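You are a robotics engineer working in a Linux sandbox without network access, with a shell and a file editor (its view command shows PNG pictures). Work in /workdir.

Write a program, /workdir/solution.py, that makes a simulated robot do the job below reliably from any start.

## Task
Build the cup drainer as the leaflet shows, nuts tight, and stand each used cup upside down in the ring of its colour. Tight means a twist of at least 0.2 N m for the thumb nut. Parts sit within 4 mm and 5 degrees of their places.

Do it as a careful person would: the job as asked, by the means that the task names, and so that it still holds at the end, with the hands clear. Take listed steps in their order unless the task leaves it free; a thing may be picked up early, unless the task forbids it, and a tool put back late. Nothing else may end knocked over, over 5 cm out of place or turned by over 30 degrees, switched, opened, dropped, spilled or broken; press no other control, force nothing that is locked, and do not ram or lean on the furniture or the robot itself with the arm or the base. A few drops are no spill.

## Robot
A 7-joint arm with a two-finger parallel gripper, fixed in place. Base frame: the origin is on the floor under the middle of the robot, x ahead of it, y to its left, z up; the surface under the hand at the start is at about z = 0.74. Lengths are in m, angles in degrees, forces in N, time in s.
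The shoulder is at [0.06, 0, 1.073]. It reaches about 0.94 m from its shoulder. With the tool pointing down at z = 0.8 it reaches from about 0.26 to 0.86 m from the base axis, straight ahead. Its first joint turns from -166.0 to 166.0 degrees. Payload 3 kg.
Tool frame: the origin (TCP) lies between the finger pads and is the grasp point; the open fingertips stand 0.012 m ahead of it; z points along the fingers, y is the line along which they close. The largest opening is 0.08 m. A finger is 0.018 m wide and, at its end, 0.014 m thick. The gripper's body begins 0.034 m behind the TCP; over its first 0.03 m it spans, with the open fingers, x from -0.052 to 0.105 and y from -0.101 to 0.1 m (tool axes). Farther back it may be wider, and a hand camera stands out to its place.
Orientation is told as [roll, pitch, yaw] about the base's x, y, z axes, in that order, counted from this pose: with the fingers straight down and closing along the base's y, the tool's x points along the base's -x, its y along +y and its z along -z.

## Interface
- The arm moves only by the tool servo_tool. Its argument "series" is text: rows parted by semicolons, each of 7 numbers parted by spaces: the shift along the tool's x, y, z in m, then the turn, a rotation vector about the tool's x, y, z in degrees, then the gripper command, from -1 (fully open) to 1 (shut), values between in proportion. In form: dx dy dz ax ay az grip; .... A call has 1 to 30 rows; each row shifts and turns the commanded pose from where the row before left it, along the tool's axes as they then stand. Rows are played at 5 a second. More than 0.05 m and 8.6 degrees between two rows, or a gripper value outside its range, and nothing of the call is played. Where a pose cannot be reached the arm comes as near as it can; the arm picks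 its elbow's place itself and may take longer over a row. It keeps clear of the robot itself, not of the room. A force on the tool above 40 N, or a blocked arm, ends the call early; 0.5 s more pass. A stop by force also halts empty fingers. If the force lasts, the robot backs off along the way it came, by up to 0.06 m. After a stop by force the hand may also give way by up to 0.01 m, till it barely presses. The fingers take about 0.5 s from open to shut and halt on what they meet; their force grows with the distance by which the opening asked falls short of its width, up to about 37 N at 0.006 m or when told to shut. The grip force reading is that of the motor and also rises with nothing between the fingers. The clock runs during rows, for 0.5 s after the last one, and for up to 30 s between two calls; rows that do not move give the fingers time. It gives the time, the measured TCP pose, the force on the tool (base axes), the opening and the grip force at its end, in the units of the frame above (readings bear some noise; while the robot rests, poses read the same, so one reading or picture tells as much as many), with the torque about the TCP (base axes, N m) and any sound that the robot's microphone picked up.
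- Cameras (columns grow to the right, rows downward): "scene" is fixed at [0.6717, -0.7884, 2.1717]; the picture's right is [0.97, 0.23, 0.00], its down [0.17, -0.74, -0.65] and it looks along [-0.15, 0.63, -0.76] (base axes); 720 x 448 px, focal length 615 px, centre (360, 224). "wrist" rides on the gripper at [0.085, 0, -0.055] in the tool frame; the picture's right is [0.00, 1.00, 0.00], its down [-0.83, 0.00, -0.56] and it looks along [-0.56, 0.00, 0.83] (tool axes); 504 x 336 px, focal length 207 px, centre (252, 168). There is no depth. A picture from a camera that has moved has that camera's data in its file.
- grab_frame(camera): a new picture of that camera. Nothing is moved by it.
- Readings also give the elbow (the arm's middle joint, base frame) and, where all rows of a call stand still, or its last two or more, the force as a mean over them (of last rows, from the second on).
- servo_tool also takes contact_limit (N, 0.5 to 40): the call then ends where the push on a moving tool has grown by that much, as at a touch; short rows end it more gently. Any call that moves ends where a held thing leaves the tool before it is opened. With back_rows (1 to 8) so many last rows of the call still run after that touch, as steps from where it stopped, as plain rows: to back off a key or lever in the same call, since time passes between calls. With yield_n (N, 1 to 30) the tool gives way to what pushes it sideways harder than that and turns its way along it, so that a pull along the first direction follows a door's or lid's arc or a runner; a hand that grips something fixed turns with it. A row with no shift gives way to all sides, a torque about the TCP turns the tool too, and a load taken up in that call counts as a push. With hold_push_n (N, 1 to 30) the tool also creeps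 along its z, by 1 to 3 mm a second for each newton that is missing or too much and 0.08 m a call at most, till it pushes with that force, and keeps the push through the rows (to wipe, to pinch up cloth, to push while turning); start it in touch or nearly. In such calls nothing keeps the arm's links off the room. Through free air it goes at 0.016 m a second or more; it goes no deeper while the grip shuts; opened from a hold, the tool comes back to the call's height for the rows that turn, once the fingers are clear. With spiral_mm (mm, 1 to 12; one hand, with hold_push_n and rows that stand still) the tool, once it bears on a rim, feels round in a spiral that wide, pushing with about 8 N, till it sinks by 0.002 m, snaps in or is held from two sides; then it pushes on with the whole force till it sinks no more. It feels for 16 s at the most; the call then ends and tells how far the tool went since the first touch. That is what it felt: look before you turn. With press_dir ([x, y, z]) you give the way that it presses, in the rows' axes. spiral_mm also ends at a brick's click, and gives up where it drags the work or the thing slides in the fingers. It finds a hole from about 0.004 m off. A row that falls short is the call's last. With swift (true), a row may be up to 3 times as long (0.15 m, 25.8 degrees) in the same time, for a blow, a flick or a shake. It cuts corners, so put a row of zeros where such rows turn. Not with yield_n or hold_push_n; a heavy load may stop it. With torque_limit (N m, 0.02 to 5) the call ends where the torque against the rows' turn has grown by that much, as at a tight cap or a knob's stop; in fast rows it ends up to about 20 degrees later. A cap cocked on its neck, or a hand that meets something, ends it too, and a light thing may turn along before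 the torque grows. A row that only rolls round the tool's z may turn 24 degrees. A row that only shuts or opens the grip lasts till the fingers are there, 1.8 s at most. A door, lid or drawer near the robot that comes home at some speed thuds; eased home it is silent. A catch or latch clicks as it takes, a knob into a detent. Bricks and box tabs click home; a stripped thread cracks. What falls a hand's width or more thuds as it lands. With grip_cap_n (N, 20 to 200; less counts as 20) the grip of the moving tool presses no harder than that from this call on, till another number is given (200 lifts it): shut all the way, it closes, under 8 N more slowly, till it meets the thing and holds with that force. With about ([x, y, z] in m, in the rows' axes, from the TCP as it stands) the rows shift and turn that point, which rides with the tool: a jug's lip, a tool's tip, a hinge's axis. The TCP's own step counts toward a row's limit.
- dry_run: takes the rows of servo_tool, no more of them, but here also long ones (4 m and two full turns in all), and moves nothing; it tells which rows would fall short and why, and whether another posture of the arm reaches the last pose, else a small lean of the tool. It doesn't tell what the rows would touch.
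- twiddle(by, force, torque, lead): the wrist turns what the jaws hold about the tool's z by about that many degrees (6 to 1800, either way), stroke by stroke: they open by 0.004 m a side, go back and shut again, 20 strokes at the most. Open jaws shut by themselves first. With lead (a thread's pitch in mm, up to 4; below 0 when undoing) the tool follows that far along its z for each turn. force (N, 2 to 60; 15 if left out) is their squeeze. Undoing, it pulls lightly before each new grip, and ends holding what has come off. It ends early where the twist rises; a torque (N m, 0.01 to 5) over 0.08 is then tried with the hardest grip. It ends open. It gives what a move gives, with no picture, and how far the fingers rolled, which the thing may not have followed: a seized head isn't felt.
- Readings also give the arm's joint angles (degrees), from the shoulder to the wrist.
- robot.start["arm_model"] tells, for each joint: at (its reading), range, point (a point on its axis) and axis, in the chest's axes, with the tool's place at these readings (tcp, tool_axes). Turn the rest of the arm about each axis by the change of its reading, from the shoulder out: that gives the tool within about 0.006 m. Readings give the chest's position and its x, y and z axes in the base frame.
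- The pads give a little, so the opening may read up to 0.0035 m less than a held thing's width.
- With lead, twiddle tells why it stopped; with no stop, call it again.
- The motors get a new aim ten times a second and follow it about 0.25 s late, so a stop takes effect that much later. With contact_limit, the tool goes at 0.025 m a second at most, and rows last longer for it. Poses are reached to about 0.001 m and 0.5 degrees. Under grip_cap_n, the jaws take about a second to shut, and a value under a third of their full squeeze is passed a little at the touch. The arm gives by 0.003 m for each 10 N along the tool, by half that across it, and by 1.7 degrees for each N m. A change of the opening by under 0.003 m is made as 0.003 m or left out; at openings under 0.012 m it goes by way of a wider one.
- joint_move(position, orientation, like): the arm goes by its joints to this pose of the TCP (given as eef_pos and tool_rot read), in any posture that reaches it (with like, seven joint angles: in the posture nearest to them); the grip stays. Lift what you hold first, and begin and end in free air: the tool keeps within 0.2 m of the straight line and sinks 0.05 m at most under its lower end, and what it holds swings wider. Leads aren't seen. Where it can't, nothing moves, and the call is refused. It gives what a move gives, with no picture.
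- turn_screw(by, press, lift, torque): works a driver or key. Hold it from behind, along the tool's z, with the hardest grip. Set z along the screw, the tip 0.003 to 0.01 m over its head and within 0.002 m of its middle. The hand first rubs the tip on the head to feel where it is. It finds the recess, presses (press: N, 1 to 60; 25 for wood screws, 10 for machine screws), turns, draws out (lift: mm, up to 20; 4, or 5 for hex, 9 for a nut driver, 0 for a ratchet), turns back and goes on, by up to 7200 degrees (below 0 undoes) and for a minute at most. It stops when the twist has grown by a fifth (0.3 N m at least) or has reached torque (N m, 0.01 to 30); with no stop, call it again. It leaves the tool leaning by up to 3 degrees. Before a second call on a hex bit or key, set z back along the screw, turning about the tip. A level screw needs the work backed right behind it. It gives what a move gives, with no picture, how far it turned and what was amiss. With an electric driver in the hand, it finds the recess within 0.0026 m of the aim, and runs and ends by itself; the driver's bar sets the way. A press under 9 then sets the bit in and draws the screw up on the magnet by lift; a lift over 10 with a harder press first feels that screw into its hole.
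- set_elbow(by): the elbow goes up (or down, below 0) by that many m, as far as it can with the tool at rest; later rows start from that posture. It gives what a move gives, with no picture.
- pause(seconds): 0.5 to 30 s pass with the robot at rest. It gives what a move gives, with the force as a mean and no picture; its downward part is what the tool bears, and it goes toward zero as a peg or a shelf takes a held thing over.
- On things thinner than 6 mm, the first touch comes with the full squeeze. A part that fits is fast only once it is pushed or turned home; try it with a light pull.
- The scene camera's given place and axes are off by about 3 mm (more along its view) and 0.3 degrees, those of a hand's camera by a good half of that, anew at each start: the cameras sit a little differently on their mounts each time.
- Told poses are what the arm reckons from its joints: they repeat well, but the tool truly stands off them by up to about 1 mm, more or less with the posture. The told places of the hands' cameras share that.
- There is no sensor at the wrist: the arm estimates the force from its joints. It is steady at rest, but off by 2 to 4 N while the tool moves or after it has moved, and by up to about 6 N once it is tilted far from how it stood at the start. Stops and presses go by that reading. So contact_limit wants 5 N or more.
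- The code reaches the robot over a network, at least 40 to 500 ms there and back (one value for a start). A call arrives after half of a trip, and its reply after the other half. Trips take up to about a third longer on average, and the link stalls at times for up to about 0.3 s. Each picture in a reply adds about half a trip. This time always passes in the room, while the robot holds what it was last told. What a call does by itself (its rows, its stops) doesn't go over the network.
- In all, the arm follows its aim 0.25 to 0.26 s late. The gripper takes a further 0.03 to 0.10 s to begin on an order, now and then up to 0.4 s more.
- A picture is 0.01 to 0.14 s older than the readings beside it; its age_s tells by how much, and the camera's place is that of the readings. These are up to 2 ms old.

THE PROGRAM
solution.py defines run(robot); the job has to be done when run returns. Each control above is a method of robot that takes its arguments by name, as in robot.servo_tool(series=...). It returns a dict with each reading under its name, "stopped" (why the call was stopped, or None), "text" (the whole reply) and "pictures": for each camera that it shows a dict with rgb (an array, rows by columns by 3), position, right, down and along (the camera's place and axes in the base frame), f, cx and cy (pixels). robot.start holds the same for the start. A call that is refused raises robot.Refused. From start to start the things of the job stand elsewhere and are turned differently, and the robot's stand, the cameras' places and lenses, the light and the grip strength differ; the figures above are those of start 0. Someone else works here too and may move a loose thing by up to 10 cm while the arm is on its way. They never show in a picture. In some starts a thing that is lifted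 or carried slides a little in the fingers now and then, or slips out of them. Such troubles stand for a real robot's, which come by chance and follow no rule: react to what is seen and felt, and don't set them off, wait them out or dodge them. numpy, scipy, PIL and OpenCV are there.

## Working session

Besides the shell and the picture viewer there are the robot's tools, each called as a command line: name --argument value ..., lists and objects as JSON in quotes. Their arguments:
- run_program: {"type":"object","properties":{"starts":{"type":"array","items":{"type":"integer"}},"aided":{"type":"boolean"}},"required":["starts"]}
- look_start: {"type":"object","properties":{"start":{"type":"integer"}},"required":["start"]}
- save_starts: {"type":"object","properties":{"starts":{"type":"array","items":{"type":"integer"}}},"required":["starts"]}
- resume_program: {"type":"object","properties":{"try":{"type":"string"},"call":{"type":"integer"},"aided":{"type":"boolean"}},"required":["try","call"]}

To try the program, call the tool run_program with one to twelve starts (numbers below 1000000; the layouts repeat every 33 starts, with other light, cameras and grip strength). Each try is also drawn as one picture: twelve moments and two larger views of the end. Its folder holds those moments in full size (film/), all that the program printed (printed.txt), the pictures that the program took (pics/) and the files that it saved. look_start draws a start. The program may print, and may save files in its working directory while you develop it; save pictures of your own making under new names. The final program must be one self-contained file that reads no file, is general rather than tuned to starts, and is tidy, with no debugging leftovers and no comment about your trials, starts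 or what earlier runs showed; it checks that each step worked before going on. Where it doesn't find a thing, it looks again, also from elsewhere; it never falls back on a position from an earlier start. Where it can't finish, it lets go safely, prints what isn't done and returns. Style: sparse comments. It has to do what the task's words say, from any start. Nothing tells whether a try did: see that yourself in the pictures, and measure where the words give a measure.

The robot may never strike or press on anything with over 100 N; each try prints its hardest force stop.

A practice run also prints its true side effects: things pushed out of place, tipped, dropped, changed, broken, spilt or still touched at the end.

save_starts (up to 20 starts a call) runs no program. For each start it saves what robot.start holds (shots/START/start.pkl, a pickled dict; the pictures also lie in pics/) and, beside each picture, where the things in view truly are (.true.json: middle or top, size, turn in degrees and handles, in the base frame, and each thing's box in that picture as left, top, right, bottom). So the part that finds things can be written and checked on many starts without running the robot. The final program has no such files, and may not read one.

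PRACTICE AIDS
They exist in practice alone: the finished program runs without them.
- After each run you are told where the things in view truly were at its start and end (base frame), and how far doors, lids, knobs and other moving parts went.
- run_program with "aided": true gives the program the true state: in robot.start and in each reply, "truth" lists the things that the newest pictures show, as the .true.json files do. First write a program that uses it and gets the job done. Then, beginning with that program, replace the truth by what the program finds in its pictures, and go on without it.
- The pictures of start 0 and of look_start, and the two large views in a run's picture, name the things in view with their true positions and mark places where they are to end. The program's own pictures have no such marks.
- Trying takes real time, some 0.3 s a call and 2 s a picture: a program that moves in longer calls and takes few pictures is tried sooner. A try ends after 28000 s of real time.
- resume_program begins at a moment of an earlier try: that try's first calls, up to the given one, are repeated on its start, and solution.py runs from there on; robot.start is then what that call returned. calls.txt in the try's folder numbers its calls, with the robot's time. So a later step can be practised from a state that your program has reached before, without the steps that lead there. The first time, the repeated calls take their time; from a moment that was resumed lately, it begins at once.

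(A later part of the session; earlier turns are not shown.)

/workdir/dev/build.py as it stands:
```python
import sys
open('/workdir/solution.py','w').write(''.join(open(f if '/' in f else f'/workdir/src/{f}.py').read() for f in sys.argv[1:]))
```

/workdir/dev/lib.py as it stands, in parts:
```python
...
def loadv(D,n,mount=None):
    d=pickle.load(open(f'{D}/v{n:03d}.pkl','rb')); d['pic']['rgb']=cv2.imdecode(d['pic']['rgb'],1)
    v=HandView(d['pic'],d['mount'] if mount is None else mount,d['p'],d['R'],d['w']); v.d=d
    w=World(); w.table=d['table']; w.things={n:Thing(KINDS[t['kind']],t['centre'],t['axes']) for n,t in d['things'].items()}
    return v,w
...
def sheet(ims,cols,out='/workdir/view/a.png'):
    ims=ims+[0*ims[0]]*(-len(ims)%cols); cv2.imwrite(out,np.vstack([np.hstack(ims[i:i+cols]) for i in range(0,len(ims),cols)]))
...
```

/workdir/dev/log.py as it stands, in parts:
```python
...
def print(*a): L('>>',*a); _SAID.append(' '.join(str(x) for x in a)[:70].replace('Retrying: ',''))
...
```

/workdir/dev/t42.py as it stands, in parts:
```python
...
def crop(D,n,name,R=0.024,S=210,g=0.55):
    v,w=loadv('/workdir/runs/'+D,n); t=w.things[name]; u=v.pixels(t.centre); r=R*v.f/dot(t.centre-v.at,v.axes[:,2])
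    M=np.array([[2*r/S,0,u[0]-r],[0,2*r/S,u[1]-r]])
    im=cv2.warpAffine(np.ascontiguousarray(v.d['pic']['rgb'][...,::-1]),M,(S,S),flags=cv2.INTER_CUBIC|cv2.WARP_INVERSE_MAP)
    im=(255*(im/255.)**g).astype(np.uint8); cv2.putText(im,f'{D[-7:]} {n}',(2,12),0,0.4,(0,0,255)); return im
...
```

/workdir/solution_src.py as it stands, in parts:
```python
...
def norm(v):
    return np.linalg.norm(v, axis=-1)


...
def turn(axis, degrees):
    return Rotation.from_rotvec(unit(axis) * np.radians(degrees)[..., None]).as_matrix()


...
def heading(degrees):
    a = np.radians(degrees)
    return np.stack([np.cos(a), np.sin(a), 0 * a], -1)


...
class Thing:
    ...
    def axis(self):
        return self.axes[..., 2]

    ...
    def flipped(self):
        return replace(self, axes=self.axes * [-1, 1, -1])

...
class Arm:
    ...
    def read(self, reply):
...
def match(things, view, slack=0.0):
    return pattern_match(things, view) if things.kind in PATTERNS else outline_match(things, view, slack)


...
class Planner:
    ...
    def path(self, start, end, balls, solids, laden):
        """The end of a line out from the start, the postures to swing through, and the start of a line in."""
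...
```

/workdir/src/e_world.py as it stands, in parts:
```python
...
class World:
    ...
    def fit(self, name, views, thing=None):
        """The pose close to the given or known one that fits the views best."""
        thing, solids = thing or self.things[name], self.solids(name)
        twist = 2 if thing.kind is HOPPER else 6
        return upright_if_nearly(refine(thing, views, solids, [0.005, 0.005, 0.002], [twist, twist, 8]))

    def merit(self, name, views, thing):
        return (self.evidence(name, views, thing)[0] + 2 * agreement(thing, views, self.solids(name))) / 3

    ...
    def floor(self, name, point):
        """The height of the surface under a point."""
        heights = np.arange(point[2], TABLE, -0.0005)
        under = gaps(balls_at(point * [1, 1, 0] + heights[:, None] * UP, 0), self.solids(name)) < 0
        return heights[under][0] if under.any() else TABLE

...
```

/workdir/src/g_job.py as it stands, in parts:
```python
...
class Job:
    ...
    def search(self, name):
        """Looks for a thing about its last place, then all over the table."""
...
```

```bash
cd /workdir; cat dev/log.py dev/mk.sh dev/mock.py; ls runs | tail -20; grep -v "^ *call\|^$" runs/050_start49/log.txt | cut -c1-170 | head -150
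```

```text
# ================= development logging =================
import pickle, time, traceback, zlib
np.set_printoptions(precision=4,suppress=True,linewidth=200)
_W0=time.time(); _LOG=[]; _T0=time.process_time(); _N=[0]; _CALLS=[0]; _TR=[[]]
def L(*a): _LOG.append(' '.join(str(x) for x in a))
def _terr(c,T=None):
    T=_TR[0] if T is None else T
    k=c.kind; Ls=[t for t in T if k.name in t['name']]
    if not Ls: return '-'
    mid=c.centre-c.axis*(0.017 if k is HOPPER else k.collar/2)
    t=min(Ls,key=lambda t:norm(mid-t['centre'])); e=(mid-t['centre'])*1000
    return '('+' '.join(f'{v:.1f}' for v in e)+')'+(f" {c.tilt:.0f}/{t['tilt']}" if c.tilt>1 or t['tilt'] else '')+(f" y{(bearing(c.axes[:,0])-t['yaw']+180)%360-180:.1f}" if k is HOPPER else '')
def _d(t): return {'kind':t.kind.name,'centre':t.centre,'axes':t.axes}
class _Robot:
    def __init__(s,r): s.r=r; s.start=r.start; s.Refused=r.Refused; s.t=0
    def __getattr__(s,n):
        def f(**k):
            try: d=getattr(s.r,n)(**k)
            except s.r.Refused as e: L('  REFUSED',n,str(e)[:150]); raise
            if _CALLS[0]>1500 or time.time()-_W0>1800: raise RuntimeError('dev limit')
            _CALLS[0]+=1; s.t=d.get('time_s',s.t)
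            if n=='grab_frame': _TR[0]=d.get('truth') or []; s.pic=d['pictures'][k['camera']]
            if d.get('stopped') and 'changed by as much' not in d['stopped']: L('  STOP',n,d['stopped'][:150])
            if n=='twiddle': L('  twiddle',d['fingers rolled'],d['strokes'],d['eef_pos'],d['tool_rot'],d['ft_torque'])
            if 'spiral_mm' in k: L('  spiral',d['time_s'],d['eef_pos'])
            if n!='grab_frame':
                for l in d['text'].split('\n'):
                    if l and not l.startswith(('time_s','eef_pos','tool_rot','contact_force','ft_torque','grip_width','gripper_force','joint angles','elbow','chest','mean force','fingers rolled','strokes','stopped','joints allow')): L('  TEXT',n,l[:200])
            return d
        return f
def _wrap(cls,name,pre=None,post=None):
    old=getattr(cls,name)
    def new(s,*a,**k):
        if pre: pre(s,*a,**k)
        r=old(s,*a,**k)
        if post: post(s,r,*a,**k)
        return r
    setattr(cls,name,new)
def _look(s,v):
    import sys
    a=s.arm; _N[0]+=1; v.n=_N[0]; pic=dict(s.robot.pic); pic['rgb']=cv2.imencode('.png',np.asarray(pic['rgb']))[1]
    pickle.dump({'pic':pic,'p':a.p,'R':a.R,'q':a.q,'w':a.width,'truth':_TR[0],'things':{n:_d(t) for n,t in s.world.things.items()},'table':s.world.table,'held':s.held,'mount':s.mount.copy(),'by':sys._getframe(2).f_code.co_name,'call':_CALLS[0]},open(f'v{_N[0]:03d}.pkl','wb'))
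_wrap(Job,'look',post=_look)
def _hd(s): return f'[c{_CALLS[0]} v{_N[0]} t{s.robot.t:.0f} cpu{time.process_time()-_T0:.0f}]'
def _ev(s,n,V): return '%.2f/%.1f'%s.world.evidence(n,V)+' a%.2f'%agreement(s.world.things[n],V,s.world.solids(n))
_wrap(Job,'find',post=lambda s,r,n,V,near=None,least=0: L(' find',n,r,_ev(s,n,V) if r else '',_terr(s.world.things[n],sum([getattr(v,'T',[]) for v in V],[])) if r else ''))
_wrap(Job,'look',post=lambda s,v: setattr(v,'T',_TR[0]))
_wrap(Job,'search',pre=lambda s,n: L(_hd(s),'SEARCH',n))
_wrap(Job,'fetch',pre=lambda s,n,g: L(_hd(s),'FETCH',n,'' if g else 'BLOCKER'))
_wrap(Job,'tighten',pre=lambda s,n,g: L(_hd(s),'tighten',n),post=lambda s,r,n,g: L(' tightened',s.world.things[n].centre,_terr(s.world.things[n])))
def _pose(R): return f'yaw{bearing(-R[:,0]):.0f} tilt{angle(R[:,2],-UP)*np.sign(-R[2,0]):.0f} roll{angle(R[:,1],UP)-90:.0f}'
def _hs(h): return f'{(h.centre*1e3).round(1)} lean{np.degrees(np.arctan2(-h.axis[0],-h.axis[2])):.1f} side{np.degrees(h.axis[1]):.1f}'
_wrap(Job,'take',pre=lambda s,n,h,a,l: L(_hd(s),'take',_hs(h),_pose(a.R),f'cost{a.cost:.1f} q',a.q.round().astype(int)))
_wrap(Job,'watch',post=lambda s,r,n: L('  watch',f'v{_N[0]}',_ev(s,n,s.views[n][-1:]),_terr(s.world.things[n]),'ALONE' if len(s.views[n])==1 else ''))
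_wrap(World,'fit_in_hand',pre=lambda s,n,v,p,R: setattr(s,'hv',v))
_wrap(Job,'watch_hold',post=lambda s,v,closely=0: L('  hold',f'v{_N[0]}',_ev(s,s.held,[s.world.hv]),_hs(s.hold),'w',s.arm.width,s.arm.squeeze,_terr(s.world.things[s.held])))
_wrap(Job,'put',pre=lambda s,g: L(_hd(s),'put',g.on,g.pose.centre.round(3),f'tilt{g.pose.tilt:.0f}'))
_wrap(World,'sighted',post=lambda s,r,n,v: L('  sighted',n,((r.centre-s.things[n].centre)*1e3).round(1),f'{bearing(r.axes[:,0])-bearing(s.things[n].axes[:,0]):.2f}'))
_wrap(Job,'lower',post=lambda s,r,p,g: L('  lower',r,((s.arm.p-p)*1e3).round(1),_pose(s.arm.R)))
_wrap(Arm,'jaws',post=lambda s,r,w,**k: L('  jaws',f'{w*1e3:.1f}',s.width,s.squeeze) if s.squeeze>1.5 and w>0.03 else 0)
_wrap(Job,'set_down',pre=lambda s: L(_hd(s),'SET DOWN'))
_wrap(Job,'let_go',pre=lambda s,pl: setattr(s,'lg',s.held),post=lambda s,r,pl: L('  left',f'v{_N[0]}',_ev(s,s.lg,s.views[s.lg][-1:]),'off',((s.world.things[s.lg].centre-pl.centre)*1e3).round(1),_terr(s.world.things[s.lg])))
_wrap(Job,'look_round',post=lambda s,r,p,y: setattr(s,'lr',r))
_wrap(Job,'inspect',pre=lambda s: L(_hd(s),'inspect'),post=lambda s,r: L(' inspected',*[f'{n[:3]} {_ev(s,n,s.lr)}{_terr(s.world.things[n])};' for n in s.placed]))
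_print=print
def print(*a): L('>>',*a); _SAID.append(' '.join(str(x) for x in a)[:70].replace('Retrying: ',''))
_SAID=[]
_run=run
def run(robot):
    r=_Robot(robot); P=robot.start['pictures']
    pickle.dump({'pic':dict(P['scene']),'truth':robot.start.get('truth')},open('scene.pkl','wb'))
    try: _run(r)
    except Exception: L(traceback.format_exc()); _print(traceback.format_exc()[-600:])
    L('end',r.t,'cpu',time.process_time()-_T0)
    open('log.txt','w').write('\n'.join(_LOG)+'\n'); _print(' | '.join(f'{x} x{_SAID.count(x)}' for x in dict.fromkeys(_SAID))[-400:])
_wrap(World,'hole_height',post=lambda s,r,n,v: L('  hole',round(r*1e3,1)))
cd /workdir; python dev/build.py a_head a2_things b_arm c_view d_find e_world f_plan g_job "$@"
exec(open('/workdir/dev/lib.py').read())
REAL=(World.refit,World.merit,World.evidence)
class R0:
    Refused=KeyError
    def __init__(s,P): s.start=P
def go(s,p,R):
    q,ok=s.chain.solve(p[None],R[None],s.q[None].astype(float)); 
    if not ok[0]: OUT.append('UNREACH')
    s.q=q[0]; s.p=s.aim=p; s.R=s.aim_R=R
Arm.line=lambda s,p,R=None,**k: go(s,p,s.aim_R if R is None else R) or ('torque' if 'torque_limit' in k else None)
def sw(s,ps,Rs,q): s.q=q; s.p=s.aim=ps[-1]; s.R=s.aim_R=Rs[-1]
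Arm.swing=sw; Arm.wait=lambda s,n=2: None; Arm.twiddle=lambda s,**k:'torque'
def jaws(s,w,**k): s.width=w if w else 0.028
Arm.jaws=jaws
Job.look=lambda s: (s.held and s.world.things.__setitem__(s.held,s.hold.carried_by(s.arm.p,s.arm.R)),None)[1]
Job.watch=lambda s,n: None; Job.watch_hold=lambda s,closely=0: s.look(); Job.check_grip=lambda s: None
World.sighted=lambda s,n,v: s.things[n]; World.refit=lambda s,n,V,t=None: t or s.things[n]; World.merit=lambda *a:1; World.evidence=lambda *a,**k:(1,1)
World.confirm=lambda s,n,V,e: s.things.__setitem__(n,e) or True; Job.grip_gently=lambda s,w: s.arm.jaws(0.05)
Job.search=lambda s,n: OUT.append('search')
_p=Job.put; _t=Job.take
def put(s,g):
    _p(s,g); OUT.append(f"{angle(s.arm.R[:,2],-UP):.0f}"+('' if g.rise else f"@{g.pose.centre[0]:.2f},{g.pose.centre[1]:.2f}"))
def take(s,n,h,a,l): OUT.append(f"|{n.split()[-1][:2] if 'cup' not in n else n[0].upper()}{angle(a.R[:,2],-UP):.0f}"+(f"c{a.cost:.0f}" if a.cost>4 else '')); _t(s,n,h,a,l)
Job.put=put; Job.take=take
_print=print
def print(*a): OUT.append('['+' '.join(map(str,a))[10:50]+']') if 'built' not in str(a) else 0
def survey(job):
    DD=[d for d in glob.glob(f'/workdir/runs/015_start{job.s}') if job.s!=14]
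    if DD:
        V,T,ms,mw=loadrun(DD[0]); w=job.world; M=(World.refit,World.merit,World.evidence); World.refit,World.merit,World.evidence=REAL
        w.find_base(V,(mw,ms)); w.find_surroundings(V)
        for n in PARTS:
            if not w.find(n,V): OUT.append('no '+n)
            elif PARTS[n] is NUT and w.things[n].tilt>30: w.things[n]=w.with_collar(n,V)
        World.refit,World.merit,World.evidence=M
        return
    P=job.robot.start; w=job.world; v=View(P['pictures']['scene'],np.zeros(6)); v.__class__=HandView
    w.find_base([v]); w.find_surroundings([v]); w.table=np.array([[-0.315,-0.235],[0.885,0.565]])
    T=json.load(open(f'/workdir/shots/{job.s}/pics/000_scene.true.json')); T=T if isinstance(T,list) else T['things']
    for n,k in PARTS.items():
        c=[t for t in T if k.name in t['name']]
        if not c: OUT.append('no '+n); continue
        t=c[-1 if 'second' in n else 0]; ax=turn(UP,t['yaw']) if k is HOPPER else np.eye(3)
        th=Thing(k,np.array(t['centre'])+UP*(0.017 if k is HOPPER else k.collar/2),ax)
        if t.get('tilt'):
            o=[Thing(k,np.array(t['centre']),axes_about(turn(heading(a),float(t['tilt']))@UP)) for a in np.arange(0,360,10.)]
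            th=max(o,key=lambda x:evidence(x,[v],[],0.002)[0])
        w.things[n]=th
Job.survey=survey
for s in map(int,sys.argv[1:] if __name__=="__main__" and "mock" in sys.argv[0] else []):
    OUT=[]; t0=time.time(); Job.s=s; run(R0(pickle.load(open(f'/workdir/shots/{s}/start.pkl','rb')))); _print(s,' '.join(OUT).replace(' |','|')[:520],round(time.time()-t0),flush=True)
043_start29
043_start30
043_start31
043_start32
044_start0
044_start32
045_start0
046_start0
047_start0
048_start0
048_start15
049_start0
050_start37
050_start41
050_start47
050_start48
050_start49
050_start55
050_start59
050_start65
 find hopper True 0.79/5.0 a0.83 (-1.1 0.2 0.2) y0.2
 find orange cup True 0.90/4.4 a0.69 (-0.2 -0.1 0.6)
 find teal cup True 0.82/4.0 a0.65 (-1.0 -0.7 1.1)
 find green cup True 0.81/3.1 a0.58 (-1.1 0.7 0.7)
 find beaker True 0.89/4.8 a0.85 (-0.4 -0.5 0.7)
 find first spacer True 0.80/5.8 a0.82 (-0.6 -0.3 0.4)
 find second spacer True 0.77/5.9 a0.82 (-0.5 -0.1 0.7)
 find first nut True 0.82/5.0 a0.85 (0.1 -0.7 -0.3)
 find second nut True 0.65/4.4 a0.58 (-0.1 0.8 -0.8) 0/19
[c17 v5 t19 cpu32] FETCH beaker 
[c17 v5 t19 cpu32] take [ 0.  0. 20.] lean-0.0 side0.0 yaw-0 tilt0 roll-0 cost0.2 q [-21  24   0 134   0  22 -21]
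  watch v6 0.95/1.0 a0.94 (-0.4 -0.0 1.3) 
  watch v7 0.93/1.0 a0.90 (-0.3 0.1 0.5) 
  hold v8 0.93/0.7 a0.92 [-0.4  0.  20.6] lean0.1 side-0.0 w 0.0559 41.2 (-0.3 0.6 0.6)
[c30 v8 t63 cpu33] put base [0.    0.    0.035] tilt0
  hold v9 0.45/0.7 a0.82 [-0.4  0.  20.6] lean0.1 side-0.0 w 0.0559 40.4 (-1.0 0.1 0.9)
  sighted base [ 0.2  0.3 -0.4] 0.01
  lower True [-0.3 -0.4  1.1] yaw0 tilt0 roll-0
  left v10 0.78/0.8 a0.65 off [ 0.4 -0.5  0.1] (-0.0 -0.2 -0.2)
[c43 v10 t76 cpu33] inspect
 inspected bea 0.85/1.6 a0.76(-0.4 -0.1 -0.2);
[c50 v12 t84 cpu38] FETCH first spacer 
[c50 v12 t84 cpu39] take [ 0.   0.  27.5] lean-0.0 side0.0 yaw30 tilt0 roll-0 cost0.1 q [-13  34   0 111   0  35 -43]
  watch v13 0.72/1.0 a0.83 (-0.7 0.1 1.0) 
  watch v14 0.76/1.0 a0.89 (-0.7 -0.1 1.1) 
  hold v15 0.61/0.7 a0.82 [-0.3  0.1 27.7] lean-0.0 side-0.0 w 0.02 41.5 (-1.0 0.3 0.8)
[c63 v15 t103 cpu40] put base [-0.142  0.     0.085] tilt0
  hold v16 0.89/0.7 a0.89 [-0.3  0.1 27.7] lean-0.0 side-0.0 w 0.02 41.0 (-0.7 0.3 1.0)
  sighted base [-0.4 -0.1 -0.1] 0.02
  lower True [ 0.2  0.2 -0.2] yaw40 tilt0 roll0
  left v17 0.56/0.9 a0.87 off [0.4 0.3 0. ] (-0.7 0.2 0.5)
[c76 v17 t118 cpu43] FETCH second spacer 
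[c76 v17 t118 cpu44] take [ 0.   0.  27.5] lean-0.0 side0.0 yaw20 tilt0 roll-0 cost0.2 q [-11  27   0 125   0  27 -31]
  watch v18 0.78/1.0 a0.94 (-0.6 0.2 0.9) 
  watch v19 0.79/1.0 a0.92 (-0.6 0.2 1.2) 
  hold v20 0.77/0.7 a0.89 [-0.5  0.  27.7] lean-0.0 side-0.0 w 0.0192 42.0 (-0.3 -0.4 0.4)
[c89 v20 t135 cpu45] put base [0.142 0.    0.085] tilt0
  hold v21 0.85/0.7 a0.87 [-0.5  0.  27.7] lean-0.0 side-0.0 w 0.0192 41.0 (-0.1 0.2 0.9)
  sighted base [-0.1  0.2  0. ] -0.05
  lower True [0.3 0.4 0.7] yaw30 tilt0 roll0
  left v22 0.55/0.9 a0.90 off [0.6 0.4 0. ] (-0.2 0.6 0.6)
[c101 v22 t149 cpu45] inspect
 inspected bea 0.85/1.6 a0.73(-0.3 -0.1 -0.2); fir 0.44/1.4 a0.87(-0.3 0.6 0.6); sec 0.34/1.4 a0.84(0.2 0.3 0.6);
[c109 v24 t159 cpu47] FETCH orange cup BLOCKER
[c109 v24 t159 cpu48] take [ 0.  0. 25.] lean-0.0 side0.0 yaw100 tilt-0 roll-0 cost0.3 q [ 14  63   0  59   0  58 -86]
  watch v25 0.74/1.0 a0.62 (0.2 -0.1 0.3) 
  watch v26 0.77/0.8 a0.65 (0.2 -0.5 0.4) 
  jaws 57.3 0.0588 13.3
  hold v27 0.82/0.8 a0.72 [ 0.4  0.  24.7] lean-0.2 side-0.0 w 0.0588 12.4 (0.1 -0.4 0.7)
[c123 v27 t175 cpu49] put base [0.36 0.02 0.02] tilt0
  hold v28 0.80/0.8 a0.82 [ 0.4  0.  24.7] lean-0.2 side-0.0 w 0.0588 12.8 (-0.4 0.4 0.8)
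  lower True [-0.1  0.1  0.5] yaw80 tilt-0 roll-0
  left v29 0.79/1.0 a0.71 off [-0.4 -0.1 -0. ] (-0.8 -0.0 -0.0)
[c136 v29 t191 cpu51] FETCH hopper 
[c136 v29 t191 cpu51] take [ -0. -41.   1.] lean-0.0 side0.0 yaw-1 tilt0 roll0 cost0.3 q [ 17  26   0 134   0  20  17]
  watch v30 0.93/1.0 a0.90 (-1.0 0.2 0.3) y0.2 
  watch v31 0.79/0.5 a0.78 (-0.9 0.3 0.2) y0.2 
  hold v32 0.81/0.6 a0.74 [ -0.  -41.    1.1] lean0.2 side-0.0 w 0.0192 40.6 (-1.0 0.7 -0.3) y0.1
[c151 v32 t211 cpu53] put base [0.    0.    0.117] tilt0
  hold v33 0.77/0.6 a0.73 [ -0.  -41.    1.1] lean0.2 side-0.0 w 0.0192 41.1 (-0.5 -0.0 -0.5) y-0.1
  sighted base [-0.4  0.1 -0.1] 0.09
  lower True [ 0.8 -0.3  0.1] yaw0 tilt0 roll0
  left v34 0.93/1.0 a0.86 off [ 0.5 -0.2  0.2] (-0.5 -0.1 0.1) y0.0
[c163 v34 t225 cpu53] inspect
 inspected bea 0.00/0.0 a0.00(-0.3 -0.1 -0.2); fir 0.00/0.0 a0.00(-0.3 0.6 0.6); sec 0.00/0.0 a0.00(0.2 0.3 0.6); hop 0.91/1.7 a0.87(-0.5 -0.2 0.2) y0.0;
[c170 v36 t233 cpu57] FETCH first nut 
[c170 v36 t233 cpu58] take [0. 0. 9.] lean-0.0 side0.0 yaw10 tilt0 roll-0 cost0.2 q [-16  36   0 119   0  25 -26]
  watch v37 0.92/1.0 a0.89 (-0.1 -0.3 0.5) 
  hole 5.1
  watch v38 0.72/1.0 a0.65 (-0.1 -0.1 0.7) 
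  hold v39 0.75/0.6 a0.84 [-0.5  0.   9.2] lean1.3 side0.1 w 0.0266 40.8 (0.6 0.4 -0.0) 1/0
[c183 v39 t251 cpu59] put hopper [-0.142  0.     0.016] tilt0
  hold v40 0.80/0.6 a0.81 [-0.5  0.   9.2] lean1.3 side0.1 w 0.0266 41.2 (0.3 0.2 -0.4) 0/1
  sighted hopper [ 0.1 -0.2 -0.1] -0.03
  lower True [0.3 0.9 0.1] yaw90 tilt1 roll0
  left v41 0.86/1.0 a0.88 off [0.1 0.6 0.1] (-0.4 0.2 -0.3)
[c195 v41 t265 cpu60] tighten first nut
  twiddle 720.0 5 [0.7199, 0.2321, 0.8979] [-0.5, -0.4, -90.4] [0.05, -0.01, 0.03]
  twiddle 720.0 5 [0.7201, 0.2321, 0.8986] [-0.6, 0.0, -90.6] [-0.02, -0.2, -0.05]
  twiddle 720.0 5 [0.7199, 0.2317, 0.8984] [-0.6, -0.2, -90.5] [0.13, -0.11, -0.01]
  STOP twiddle the twist at the wrist rose to the torque asked for
  twiddle 11.0 2 [0.72, 0.2319, 0.9011] [0.1, 0.3, 73.5] [-0.05, -0.37, 0.02]
  STOP servo_tool stopped in row 3: the torque grew by the amount asked; the commanded pose is now the measured one
 tightened [0.7197 0.2317 0.8865] (-0.3 -0.3 0.5)
[c225 v42 t437 cpu63] FETCH orange cup BLOCKER
[c225 v42 t437 cpu66] take [ 0.  0. 25.] lean-0.0 side0.0 yaw30 tilt-0 roll-0 cost0.1 q [-22  52   0  79   0  49 -52]
  watch v43 0.83/1.0 a0.71 (-0.7 0.5 -0.3) 
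  watch v44 0.81/0.8 a0.72 (-0.9 0.3 -0.4) 
  jaws 57.5 0.0596 14.6
  hold v45 0.83/0.8 a0.82 [ 0.5 -0.  25.6] lean0.2 side0.0 w 0.0588 13.0 (-0.9 -0.7 0.1)
[c240 v45 t458 cpu69] put base [0.36 0.02 0.02] tilt0
  hold v46 0.71/0.8 a0.80 [ 0.5 -0.  25.6] lean0.2 side0.0 w 0.0588 12.9 (-0.2 0.3 -0.2)
  lower True [ 0.2  0.5 -0.1] yaw-20 tilt0 roll0
  left v47 0.76/1.0 a0.71 off [-0.4  0.2 -0.1] (-0.8 0.3 -0.1)
[c252 v47 t472 cpu72] FETCH orange cup BLOCKER
[c252 v47 t472 cpu75] take [ 0.  0. 25.] lean-0.0 side0.0 yaw30 tilt-0 roll0 cost0.1 q [-22  52   0  79   0  49 -52]
  watch v48 0.79/1.0 a0.73 (-0.8 0.4 -0.3) 
  watch v49 0.86/0.8 a0.70 (-0.6 0.3 0.3) 
  jaws 57.4 0.0592 10.9
  hold v50 0.86/0.8 a0.80 [ 0.  0. 25.] lean0.0 side-0.0 w 0.0588 10.5 (-0.8 0.1 -0.1)
[c266 v50 t492 cpu78] put base [0.36 0.02 0.02] tilt0
  hold v51 0.86/0.8 a0.83 [ 0.  0. 25.] lean0.0 side-0.0 w 0.0588 10.9 (-0.5 0.1 -0.2)
  lower True [ 0.2 -0.1  0.2] yaw30 tilt0 roll0
  left v52 0.79/1.0 a0.72 off [-0.  0. -0.] (-0.5 0.1 -0.0)
[c278 v52 t506 cpu81] FETCH orange cup BLOCKER
[c278 v52 t506 cpu84] take [ 0.  0. 25.] lean-0.0 side0.0 yaw30 tilt0 roll-0 cost0.1 q [-22  52   0  79   0  49 -52]
  watch v53 0.79/1.0 a0.69 (0.6 0.6 -1.3) 
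  watch v54 0.81/0.9 a0.71 (-0.6 -0.0 0.2) 
  jaws 57.4 0.0592 9.4
  hold v55 0.87/0.8 a0.76 [-0.1  0.  25.3] lean0.1 side-0.0 w 0.0592 10.0 (-0.9 0.2 -0.6)
[c293 v55 t526 cpu88] put base [0.36 0.02 0.02] tilt0
  hold v56 0.79/0.8 a0.67 [-0.1  0.  25.3] lean0.1 side-0.0 w 0.0592 9.4 (-1.5 0.5 -0.5)
  lower True [ 0.5  0.5 -0.1] yaw-20 tilt0 roll0
  left v57 0.80/1.0 a0.73 off [0.6 0.4 0. ] (-0.9 0.4 0.0)
[c305 v57 t540 cpu91] FETCH orange cup BLOCKER
[c305 v57 t540 cpu94] take [ 0.  0. 25.] lean-0.0 side0.0 yaw30 tilt0 roll0 cost0.1 q [-22  52   0  79   0  49 -52]
  watch v58 0.74/1.0 a0.73 (-0.1 0.1 -0.8) 
  watch v59 0.75/0.8 a0.71 (0.1 0.2 -1.2) 
  jaws 57.6 0.0596 10.1
  hold v60 0.76/0.8 a0.76 [-0.2  0.  25.7] lean0.1 side-0.0 w 0.0596 10.2 (0.2 -0.1 -0.7)
[c319 v60 t561 cpu98] put base [0.36 0.02 0.02] tilt0
  hold v61 0.82/0.8 a0.71 [-0.2  0.  25.7] lean0.1 side-0.0 w 0.0596 10.6 (-0.5 0.7 -1.0)
  lower True [ 0.2  0.1 -1. ] yaw-20 tilt0 roll0
  left v62 0.74/1.0 a0.73 off [-0.2  0.5 -0. ] (-0.6 0.6 -0.1)
[c331 v62 t576 cpu101] FETCH orange cup BLOCKER
[c331 v62 t576 cpu104] take [ 0.  0. 25.] lean-0.0 side0.0 yaw30 tilt0 roll-0 cost0.1 q [-22  52   0  79   0  49 -52]
  watch v63 0.81/1.0 a0.70 (-0.4 0.5 -1.2) 
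  watch v64 0.74/0.9 a0.72 (-0.7 0.3 -0.2) 
  jaws 57.0 0.0588 11.2
  hold v65 0.71/0.7 a0.81 [ 0.2  0.  23.8] lean-0.1 side-0.0 w 0.0585 11.5 (-0.7 0.2 0.1)
[c345 v65 t596 cpu107] put base [0.36 0.02 0.02] tilt0
  hold v66 0.63/0.8 a0.81 [ 0.2  0.  23.8] lean-0.1 side-0.0 w 0.0585 10.9 (-0.4 -0.1 -0.7)
  lower True [-0.2 -0.5  0. ] yaw70 tilt-0 roll0
  left v67 0.78/1.0 a0.73 off [-0.3 -0.4 -0.1] (-0.8 -0.4 -0.1)
[c357 v67 t610 cpu111] FETCH orange cup BLOCKER
[c357 v67 t610 cpu115] take [ 0.  0. 25.] lean-0.0 side0.0 yaw30 tilt0 roll0 cost0.1 q [-22  52   0  79   0  49 -52]
  watch v68 0.78/1.0 a0.77 (-0.7 0.1 -0.9) 
  watch v69 0.78/0.8 a0.70 (-0.5 0.3 -1.2) 
  jaws 57.4 0.0596 11.7
  hold v70 0.76/0.8 a0.74 [-0.1 -0.  25.1] lean0.0 side0.0 w 0.0596 12.3 (-0.4 -0.0 -1.0)
[c371 v70 t631 cpu118] put base [0.36 0.02 0.02] tilt0
  hold v71 0.80/0.8 a0.74 [-0.1 -0.  25.1] lean0.0 side0.0 w 0.0596 12.3 (-0.4 0.3 -0.9)
  lower True [ 0.3  0.2 -0.9] yaw20 tilt0 roll0
  left v72 0.75/1.0 a0.77 off [-0.4  0.1 -0. ] (-0.8 0.2 -0.1)
[c383 v72 t645 cpu122] FETCH orange cup BLOCKER
[c383 v72 t645 cpu125] take [ 0.  0. 25.] lean-0.0 side0.0 yaw30 tilt0 roll-0 cost0.1 q [-22  52   0  79   0  49 -52]
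  watch v73 0.73/1.0 a0.77 (-0.6 0.2 -0.5) 
  watch v74 0.79/0.8 a0.72 (-0.9 0.1 0.1) 
  jaws 57.2 0.0588 10.2
  hold v75 0.75/0.8 a0.75 [ 0.1 -0.  24.4] lean-0.1 side0.0 w 0.0588 10.2 (-1.2 -0.6 -0.1)
```

```bash
cd /workdir; grep -n "second nut\|hole" runs/050_start49/log.txt | cut -c1-170 | head -60; awk '/FETCH second nut/{f=1} f' runs/050_start49/log.txt | cut -c1-170 | head -70
```

```text
9: find second nut True 0.65/4.4 a0.58 (-0.1 0.8 -0.8) 0/19
69:  hole 5.1
300:[c893 v177 t1337 cpu290] FETCH second nut 
302:  hole 10.0
304:>> Retrying: the second nut lies differently
305:[c898 v178 t1359 cpu299] FETCH second nut 
307:  hole 10.3
309:[c908 v180 t1378 cpu308] SEARCH second nut
310: find second nut True 0.71/3.0 a0.58 (-0.6 0.9 0.4) 0/19
311:>> Retrying: not where it was: second nut
312:[c920 v183 t1393 cpu310] FETCH second nut 
314:  hole 9.8
316:>> Retrying: the second nut lies differently
317:[c924 v184 t1410 cpu322] FETCH second nut 
319:  hole 5.5
321:>> Retrying: the second nut lies differently
322:[c928 v185 t1423 cpu332] FETCH second nut 
325:>> Retrying: the second nut lies differently
328:[c942 v188 t1450 cpu343] FETCH second nut 
338:[c970 v193 t1499 cpu362] tighten second nut
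[c893 v177 t1337 cpu290] FETCH second nut 
[c893 v177 t1337 cpu298] take [ 0.  0. 12.] lean30.0 side0.0 yaw90 tilt30 roll0 cost4.1 q [ -21   50    7   92   30   52 -128]
  hole 10.0
  watch v178 0.59/0.7 a0.71 (-0.4 0.5 2.6) 180/19 
>> Retrying: the second nut lies differently
[c898 v178 t1359 cpu299] FETCH second nut 
[c898 v178 t1359 cpu307] take [0. 0. 9.] lean-150.0 side0.0 yaw90 tilt30 roll0 cost5.9 q [ -21   50    7   92   30   51 -128]
  hole 10.3
  watch v179 0.59/0.7 a0.76 (-0.4 0.4 1.1) 180/19 
[c908 v180 t1378 cpu308] SEARCH second nut
 find second nut True 0.71/3.0 a0.58 (-0.6 0.9 0.4) 0/19
>> Retrying: not where it was: second nut
[c920 v183 t1393 cpu310] FETCH second nut 
[c920 v183 t1393 cpu320] take [0. 0. 9.] lean30.0 side0.0 yaw90 tilt30 roll0 cost5.7 q [ -21   50    7   92   30   51 -128]
  hole 9.8
  watch v184 0.49/0.7 a0.66 (-0.4 0.7 4.1) 180/19 
>> Retrying: the second nut lies differently
[c924 v184 t1410 cpu322] FETCH second nut 
[c924 v184 t1410 cpu331] take [0. 0. 9.] lean-150.0 side0.0 yaw90 tilt30 roll-0 cost5.4 q [ -21   50    7   92   30   51 -128]
  hole 5.5
  watch v185 0.74/0.9 a0.70 (-0.3 0.1 -1.6) 12/19 
>> Retrying: the second nut lies differently
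[c928 v185 t1423 cpu332] FETCH second nut 
[c928 v185 t1423 cpu340] take [ 0.  0. 12.] lean40.0 side0.0 yaw90 tilt28 roll1 cost5.5 q [ -21   49    7   94   30   49 -128]
  watch v186 0.87/1.0 a0.76 (-0.4 0.3 -0.3) 21/19 
>> Retrying: the second nut lies differently
[c932 v186 t1436 cpu341] inspect
 inspected bea 0.00/0.0 a0.00(-0.3 -0.1 -0.2); fir 0.00/0.0 a0.00(-0.3 0.6 0.6); sec 0.00/0.0 a0.00(0.2 0.3 0.6); hop 0.90/1.8 a0.85(-0.3 -0.1 0.2) y0.0; fir 0.95/1.0 a0.
[c942 v188 t1450 cpu343] FETCH second nut 
[c942 v188 t1450 cpu352] take [0. 0. 9.] lean50.0 side0.0 yaw90 tilt29 roll1 cost3.4 q [ -21   49    7   93   30   50 -128]
  watch v189 0.88/1.0 a0.75 (-0.3 0.2 -0.3) 22/19 
  watch v190 0.68/0.5 a0.42 (-0.4 0.3 -0.4) 22/19 
  hold v191 0.47/0.5 a0.40 [-0.1  0.   9.6] lean50.2 side-0.0 w 0.0266 41.4 (-0.7 0.5 -1.0) 22/20
[c957 v191 t1477 cpu361] put hopper [0.142 0.    0.016] tilt0
  hold v192 0.67/0.5 a0.68 [1.  0.1 9.6] lean53.2 side-0.5 w 0.0266 41.0 (-0.2 0.0 -1.1) 3/3
  sighted hopper [ 0.  -0.   0.1] 0.05
  lower True [ 0.2 -0.2 -0.2] yaw101 tilt53 roll1
  left v193 0.47/1.0 a0.68 off [-0.2 -0.1 -0.1] (-0.3 -0.3 -0.4)
[c970 v193 t1499 cpu362] tighten second nut
  twiddle 720.0 5 [0.7199, -0.0518, 0.8985] [-0.1, 0.3, -90.6] [0.11, -0.21, 0.01]
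  twiddle 720.0 5 [0.72, -0.0522, 0.8987] [0.1, 0.3, -90.1] [0.16, -0.12, -0.14]
  twiddle 720.0 5 [0.7198, -0.0516, 0.8984] [0.1, 0.1, -90.4] [0.07, -0.11, -0.12]
  STOP twiddle the twist at the wrist rose to the torque asked for
  twiddle 11.0 2 [0.7201, -0.0514, 0.9016] [0.0, 0.1, 71.8] [0.15, -0.36, -0.12]
  STOP servo_tool stopped in row 2: the torque grew by the amount asked; the commanded pose is now the measured one
 tightened [ 0.7198 -0.0518  0.8865] (-0.2 0.2 0.5)
[c1000 v194 t1674 cpu362] inspect
 inspected bea 0.00/0.0 a0.00(-0.3 -0.1 -0.2); fir 0.00/0.0 a0.00(-0.3 0.6 0.6); sec 0.00/0.0 a0.00(0.2 0.3 0.6); hop 0.91/1.7 a0.88(-0.4 -0.2 0.2) y0.1; fir 0.95/1.0 a0.
[c1008 v196 t1685 cpu365] FETCH green cup 
[c1008 v196 t1685 cpu367] take [16.1  0.  24.2] lean40.0 side0.0 yaw180 tilt40 roll0 cost1.3 q [  28   50    2   81   17   85 -157]
  watch v197 0.84/1.0 a0.72 (-0.4 -0.6 0.4) 
  watch v198 0.67/1.0 a0.63 (0.2 -0.6 0.1) 
  jaws 60.2 0.0651 14.9
  hold v199 0.68/0.7 a0.50 [16.7  0.1 24.4] lean39.8 side-0.0 w 0.0636 17.5 (-0.0 0.1 -0.0)
[c1024 v199 t1706 cpu369] put base [ 0.3   -0.1    0.008] tilt80
  hold v200 0.78/0.7 a0.62 [16.7  0.1 24.4] lean39.8 side-0.0 w 0.0636 17.5 (0.5 -0.0 -0.7) 80/80
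  lower True [ 0.3 -0.6  3. ] yaw-60 tilt-40 roll-0
  left v201 0.76/1.0 a0.74 off [ 0.6 -0.7 -0. ] (0.1 0.3 -1.7) 80/78
[c1039 v201 t1730 cpu372] FETCH green cup 
[c1039 v201 t1730 cpu375] take [19.2  0.  16.1] lean-130.0 side0.0 yaw120 tilt-50 roll0 cost3.6 q [  11   40  -26  120 -110   24  -20]
  watch v202 0.79/1.0 a0.79 (0.1 0.2 -0.6) 79/78 
  watch v203 0.75/1.0 a0.79 (0.2 0.3 0.2) 79/78 
  jaws 44.8 0.0466 15.4
  hold v204 0.72/0.8 a0.68 [19.7 -0.1 15.5] lean-129.8 side-0.0 w 0.047 13.1 (0.2 0.9 0.2) 79/78
[c1055 v204 t1751 cpu379] put base [0.36 0.02 0.02] tilt180
  hold v205 0.54/0.8 a0.44 [19.7 -0.1 15.5] lean-129.8 side-0.0 w 0.047 13.3 (0.5 0.7 0.6) 180/179
  lower True [0.2 0.2 3. ] yaw60 tilt50 roll-0
Traceback (most recent call last):
  File "solution.py", line 1887, in run
    try: _run(r)
```

```bash
cd /workdir; cat dev/lib.py dev/sv.py dev/t43.py; sed -n 1,40p dev/t42.py
```

```text
import pickle,time,sys,json,glob,os
MODS=[f for f in ('a_head','a2_things','b_arm','c_view','d_find','e_world','f_plan','g_job') if os.path.exists(f'/workdir/src/{f}.py')]
exec(compile(''.join(open(f'/workdir/src/{f}.py').read() for f in MODS),'/workdir/solution_src.py','exec'))
open('/workdir/solution_src.py','w').write(''.join(open(f'/workdir/src/{f}.py').read() for f in MODS))
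np.set_printoptions(precision=4,suppress=True,linewidth=200)
def loadrun(D):
    ms,mw=np.zeros(6),np.zeros(6); sc=pickle.load(open(D+'/scene.pkl','rb')); V=[View(sc['pic'],ms)]; T=list(sc['truth'])
    for f in sorted(glob.glob(D+'/v*.pkl')):
        d=pickle.load(open(f,'rb')); V.append(HandView(d['pic'],mw,d['p'],d['R'],0.08)); T+=d['truth']
    T=list({(t['name'],tuple(t['centre'])):t for t in T}.values())
    return V,T,ms,mw
RUNS=['/workdir/runs/014_start0']+[d for d in sorted(glob.glob('/workdir/runs/015_start*')) if '14' not in d[-2:]]
def terr(c,T):
    k=c.kind; L=[t for t in T if k.name in t['name']]
    if not L: return 'no truth'
    mid=c.centre-c.axis*(0.017 if k is HOPPER else k.collar/2)
    t=min(L,key=lambda t:norm(mid-t['centre'])); e=(mid-t['centre'])*1000
    return f"{e.round().astype(int)}".replace('  ',' ')+(f" {c.tilt:.0f}/{t['tilt']}" if abs(c.tilt-t['tilt'])>1 else '')+(f" y{(bearing(c.axes[:,0])-t['yaw']+180)%360-180:.1f}" if k is HOPPER else '')
KINDS={k.name:k for k in [BASE,HOPPER,LEAFLET,PEG_BOARD,BEAKER,SPACER,NUT]+CUPS}
def loadv(D,n,mount=None):
    d=pickle.load(open(f'{D}/v{n:03d}.pkl','rb')); d['pic']['rgb']=cv2.imdecode(d['pic']['rgb'],1)
    v=HandView(d['pic'],d['mount'] if mount is None else mount,d['p'],d['R'],d['w']); v.d=d
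    w=World(); w.table=d['table']; w.things={n:Thing(KINDS[t['kind']],t['centre'],t['axes']) for n,t in d['things'].items()}
    return v,w
def draw(v,things,sc=1.0):
    im=cv2.resize(np.ascontiguousarray(v.d['pic']['rgb'][...,::-1]),None,fx=sc,fy=sc,interpolation=cv2.INTER_CUBIC if sc>1 else cv2.INTER_AREA)
    for t in things:
        if t.kind in (LEAFLET,PEG_BOARD): continue
        for c,p,_ in edges(t,v.at):
            for u in (v.pixels(p)+0.5)*sc-0.5: cv2.circle(im,tuple(np.rint(u).astype(int).tolist()),0 if sc<1.5 else 1,(255,0,255),-1)
    return im
def sheet(ims,cols,out='/workdir/view/a.png'):
    ims=ims+[0*ims[0]]*(-len(ims)%cols); cv2.imwrite(out,np.vstack([np.hstack(ims[i:i+cols]) for i in range(0,len(ims),cols)]))
def layout(s):
    d=pickle.load(open('/workdir/dev/worlds.pkl','rb'))[s]; w=World(); w.table=d['table']; w.mailer=d['mailer']
    w.things={n:Thing(KINDS[t['kind']],t['centre'],t['axes']) for n,t in d['things'].items()}
    return w,Chain(pickle.load(open(f'/workdir/shots/{s}/start.pkl','rb')))
exec(open('/workdir/dev/lib.py').read())
D=glob.glob('/workdir/runs/'+sys.argv[1])[0]; sc=float(sys.argv[2]); ims=[]
for a in sys.argv[4:]:
    n=int(a.rstrip('-')); v,w=loadv(D,n); im=draw(v,[] if a.endswith('-') else w.things.values(),sc); cv2.putText(im,str(n),(4,14),0,0.5,(0,255,255),1); ims.append(im)
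sheet(ims,int(sys.argv[3]))
exec(open('/workdir/dev/lib.py').read())
import re
H=[]
for D in sorted(glob.glob('/workdir/runs/'+sys.argv[1])):
    if not os.path.exists(D+'/log.txt'): continue
    name=None; out=[]
    for l in open(D+'/log.txt'):
        m=re.search(r'FETCH (\w+ \w+|\w+)',l)
        if m: name=m.group(1)
        m=re.match(r'  watch v(\d+)',l)
        if m and name and 'nut' in name:
            v,w=loadv(D,int(m.group(1))); t=w.things[name]
            a=angle(v.at-t.centre,UP)
            if 70>a>40 and abs(t.axis[2])>0.9:
                h=w.hole_height(name,v)*1e3; H.append(h); out.append(f'{m.group(1)}:{h:.1f}')
                if abs(h-5.5)>1: print(D[-12:],m.group(1),round(a),h,round(float(t.tilt)))
print(len(H),np.mean(H),np.std(H),np.min(H),np.max(H))
exec(open('/workdir/dev/lib.py').read())
def crop(D,n,name,R=0.024,S=210,g=0.55):
    v,w=loadv('/workdir/runs/'+D,n); t=w.things[name]; u=v.pixels(t.centre); r=R*v.f/dot(t.centre-v.at,v.axes[:,2])
    M=np.array([[2*r/S,0,u[0]-r],[0,2*r/S,u[1]-r]])
    im=cv2.warpAffine(np.ascontiguousarray(v.d['pic']['rgb'][...,::-1]),M,(S,S),flags=cv2.INTER_CUBIC|cv2.WARP_INVERSE_MAP)
    im=(255*(im/255.)**g).astype(np.uint8); cv2.putText(im,f'{D[-7:]} {n}',(2,12),0,0.4,(0,0,255)); return im
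if __name__=='__main__':
    ims=[crop('043_start32',n,'first nut') for n in (30,31,32,33,34,35)]+[crop('043_start32',n,'second nut') for n in (43,44,45)]+[crop('043_start26',n,'second nut') for n in (44,45,56)]
    sheet(ims,6)
```

```bash
cd /workdir; cat > dev/t47.py <<'E'
exec(open('/workdir/dev/lib.py').read())
import re
def leaning(w,name,views):
    nut=w.things[name]
    starts=[replace(nut,axes=turn(heading(yaw),18)@nut.axes) for yaw in range(0,360,60)]
    fits=[w.fit(name,views,s) for s in starts]
    return max(fits,key=lambda f:w.merit(name,views,f))
for D in sorted(sum([glob.glob('/workdir/runs/'+g) for g in sys.argv[1:]],[])):
    if not os.path.exists(D+'/log.txt'): continue
    name=None; out=[]
    for l in open(D+'/log.txt'):
        m=re.search(r'FETCH (\w+ \w+|\w+)',l)
        if m: name=m.group(1)
        m=re.match(r'  watch v(\d+)',l)
        if m and name and 'nut' in name:
            v,w=loadv(D,int(m.group(1))); t=w.things[name]
            if abs(t.axis[2])<0.8: continue
            if t.axis[2]<0: w.things[name]=t=t.flipped()
            tr=[x for x in v.d['truth'] if 'nut' in x['name']]
            tr=min(tr,key=lambda x:norm(t.centre-x['centre']))['tilt'] if tr else -1
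            f0=w.fit(name,[v]); f1=leaning(w,name,[v]); m0,m1=w.merit(name,[v],f0),w.merit(name,[v],f1)
            out.append(f'{m.group(1)}:{tr}|{f0.tilt:.0f},{m0:.2f}|{f1.tilt:.0f},{m1-m0:+.2f}')
    print(D[-11:],'  '.join(out),flush=True)
E
time python dev/t47.py '050_*' '043_*'
```

```text
043_start25 37:0|0,0.90|20,+0.00  38:0|0,0.75|0,+0.02  43:0|0,0.89|14,+0.01  44:0|0,0.70|0,+0.00
043_start26 41:0|0,0.91|14,+0.00  42:0|0,0.77|0,+0.02  56:0|0,0.90|17,-0.02  57:0|0,0.89|14,+0.04  58:0|0,0.76|0,+0.00
043_start27 36:0|0,0.88|15,+0.01  37:0|0,0.74|0,+0.04  42:0|0,0.90|19,+0.00  43:0|0,0.68|0,+0.03
043_start28 32:13|0,0.82|21,+0.06  33:13|13,0.67|14,+0.01  34:13|16,0.83|27,+0.04  39:0|0,0.91|17,-0.01  40:0|0,0.82|0,-0.00  45:0|0,0.89|14,+0.02  46:0|0,0.78|0,+0.02
043_start29 32:0|0,0.89|0,+0.00  33:0|0,0.66|0,-0.00  38:0|0,0.88|14,+0.03  39:0|0,0.80|0,+0.02
043_start30 35:0|0,0.89|14,+0.01  36:0|0,0.79|0,+0.04  49:0|0,0.86|18,+0.03  50:0|0,0.77|13,-0.00
043_start31 28:0|0,0.90|15,+0.00  29:0|0,0.67|0,-0.01  40:0|0,0.89|17,+0.01  41:0|0,0.75|0,+0.02  46:0|0,0.88|14,+0.02  47:0|0,0.73|0,+0.06
043_start32 25:0|0,0.89|18,+0.02  30:0|0,0.90|17,-0.01  31:0|0,0.89|17,+0.01  32:0|0,0.48|0,+0.08  43:0|0,0.89|14,+0.01  44:0|0,0.71|15,-0.00
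050_start37 81:0|0,0.85|16,+0.01  82:0|0,0.72|0,-0.02  89:0|0,0.82|18,+0.02  90:0|0,0.56|20,-0.00  101:0|0,0.82|16,+0.02  102:0|0,0.51|0,+0.05  107:0|0,0.91|18,-0.00  108:0|0,0.85|18,+0.00
050_start41 25:0|0,0.89|15,+0.00  26:0|0,0.60|0,-0.00  37:0|0,0.85|22,+0.05  38:0|0,0.53|12,-0.04  43:0|0,0.76|16,+0.04  44:0|0,0.58|0,+0.02
050_start47 6:0|0,0.90|19,-0.00  7:0|0,0.59|0,+0.02  45:0|0,0.86|15,+0.00  46:0|0,0.62|12,-0.12  57:0|0,0.91|13,+0.00  58:0|0,0.78|0,+0.01  63:0|0,0.89|17,+0.01  64:0|0,0.87|21,-0.03
050_start48 44:0|0,0.90|18,+0.00  45:0|0,0.68|0,+0.05  51:0|0,0.88|0,-0.01  52:0|0,0.68|0,+0.03
050_start49 37:0|0,0.90|14,-0.00  38:0|0,0.67|0,-0.01  178:19|0,0.75|21,+0.03  179:19|0,0.77|22,+0.03  184:19|0,0.76|22,+0.05  185:19|0,0.77|22,+0.04  186:19|22,0.78|0,-0.00  189:19|22,0.82|21,-0.02  190:19|21,0.57|18,-0.04
050_start55 37:0|0,0.86|0,-0.00  38:0|0,0.69|0,-0.00  49:0|0,0.90|20,-0.00  50:0|0,0.68|11,-0.10  68:0|0,0.91|0,-0.00  69:0|0,0.74|0,-0.00
050_start59 46:0|0,0.91|14,-0.01  47:0|0,0.69|0,+0.01  58:11|0,0.87|16,+0.04  59:10|0,0.47|14,+0.12  64:0|0,0.86|14,+0.04  65:0|0,0.74|0,+0.04
050_start65 32:0|0,0.89|17,-0.01  33:0|0,0.71|12,+0.02  44:0|0,0.88|15,-0.02  45:0|0,0.73|0,-0.02  50:0|0,0.91|17,-0.02  51:0|0,0.78|0,+0.00
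real	0m16.840s
user	0m16.708s
sys	0m0.140s
```

```bash
cd /workdir; cat > dev/t48.py <<'E'
exec(open('/workdir/dev/lib.py').read())
import re
def leaning(w,name,views):
    nut=w.things[name]
    starts=[replace(nut,axes=turn(heading(yaw),18)@nut.axes) for yaw in range(0,360,60)]
    fits=[w.fit(name,views,s) for s in starts]
    return max(fits,key=lambda f:w.merit(name,views,f))
for D in sorted(sum([glob.glob('/workdir/runs/'+g) for g in sys.argv[1:]],[])):
    if not os.path.exists(D+'/log.txt'): continue
    name=None; out=[]; first=False
    S=[loadv(D,i,loadv(D,8)[0].mount)[0] for i in range(1,6)]
    for l in open(D+'/log.txt'):
        m=re.search(r'FETCH (\w+ \w+|\w+)',l)
        if m: name=m.group(1); first=True
        m=re.match(r'  watch v(\d+)',l)
        if m and name and 'nut' in name and first:
            first=False
            v,w=loadv(D,int(m.group(1))); t=w.things[name]
            if abs(t.axis[2])<0.8: continue
            if t.axis[2]<0: w.things[name]=t=t.flipped()
            if norm(loadv(D,6)[1].things[name].centre-t.centre)>0.006: continue
            tr=[x for x in v.d['truth'] if 'nut' in x['name']]
            tr=min(tr,key=lambda x:norm(t.centre-x['centre']))['tilt'] if tr else -1
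            V=S+[v]
            f0=w.fit(name,V); f1=leaning(w,name,V); m0,m1=w.merit(name,V,f0),w.merit(name,V,f1)
            out.append(f'{m.group(1)}:{tr}|{f0.tilt:.0f},{m0:.2f}|{f1.tilt:.0f},{m1-m0:+.2f} z{(f0.centre[2]-w.floor(name,f0.centre))*1e3:.1f}')
    print(D[-11:],'  '.join(out),flush=True)
E
time python dev/t48.py '050_*' '043_*'; python - <<'E'
exec(open('/workdir/dev/t42.py').read().split("if __name__")[0])
sheet([crop('050_start49',n,'second nut',0.035) for n in (178,179,180,181,182,183,184,185,186,189)],5)
E
```

```text
043_start25 37:0|0,0.91|13,+0.02 z9.0  43:0|0,0.84|12,+0.03 z8.8
043_start26 41:0|0,0.93|14,+0.01 z9.4  57:0|0,0.85|11,+0.01 z10.0
043_start27 36:0|0,0.91|14,+0.01 z8.9  42:0|0,0.90|16,+0.02 z9.0
043_start28 32:13|0,0.86|14,+0.03 z10.3  34:13|14,0.88|24,+0.00 z10.7  45:0|0,0.90|0,+0.00 z9.6
043_start29 32:0|0,0.94|13,+0.00 z9.3  38:0|0,0.89|0,+0.00 z9.5Traceback (most recent call last):
  File "/workdir/dev/t48.py", line 21, in <module>
    if norm(loadv(D,6)[1].things[name].centre-t.centre)>0.006: continue
            ~~~~~~~~~~~~~~~~~~~~^^^^^^
KeyError: 'second nut'

real	0m10.949s
user	0m10.840s
sys	0m0.188s
```

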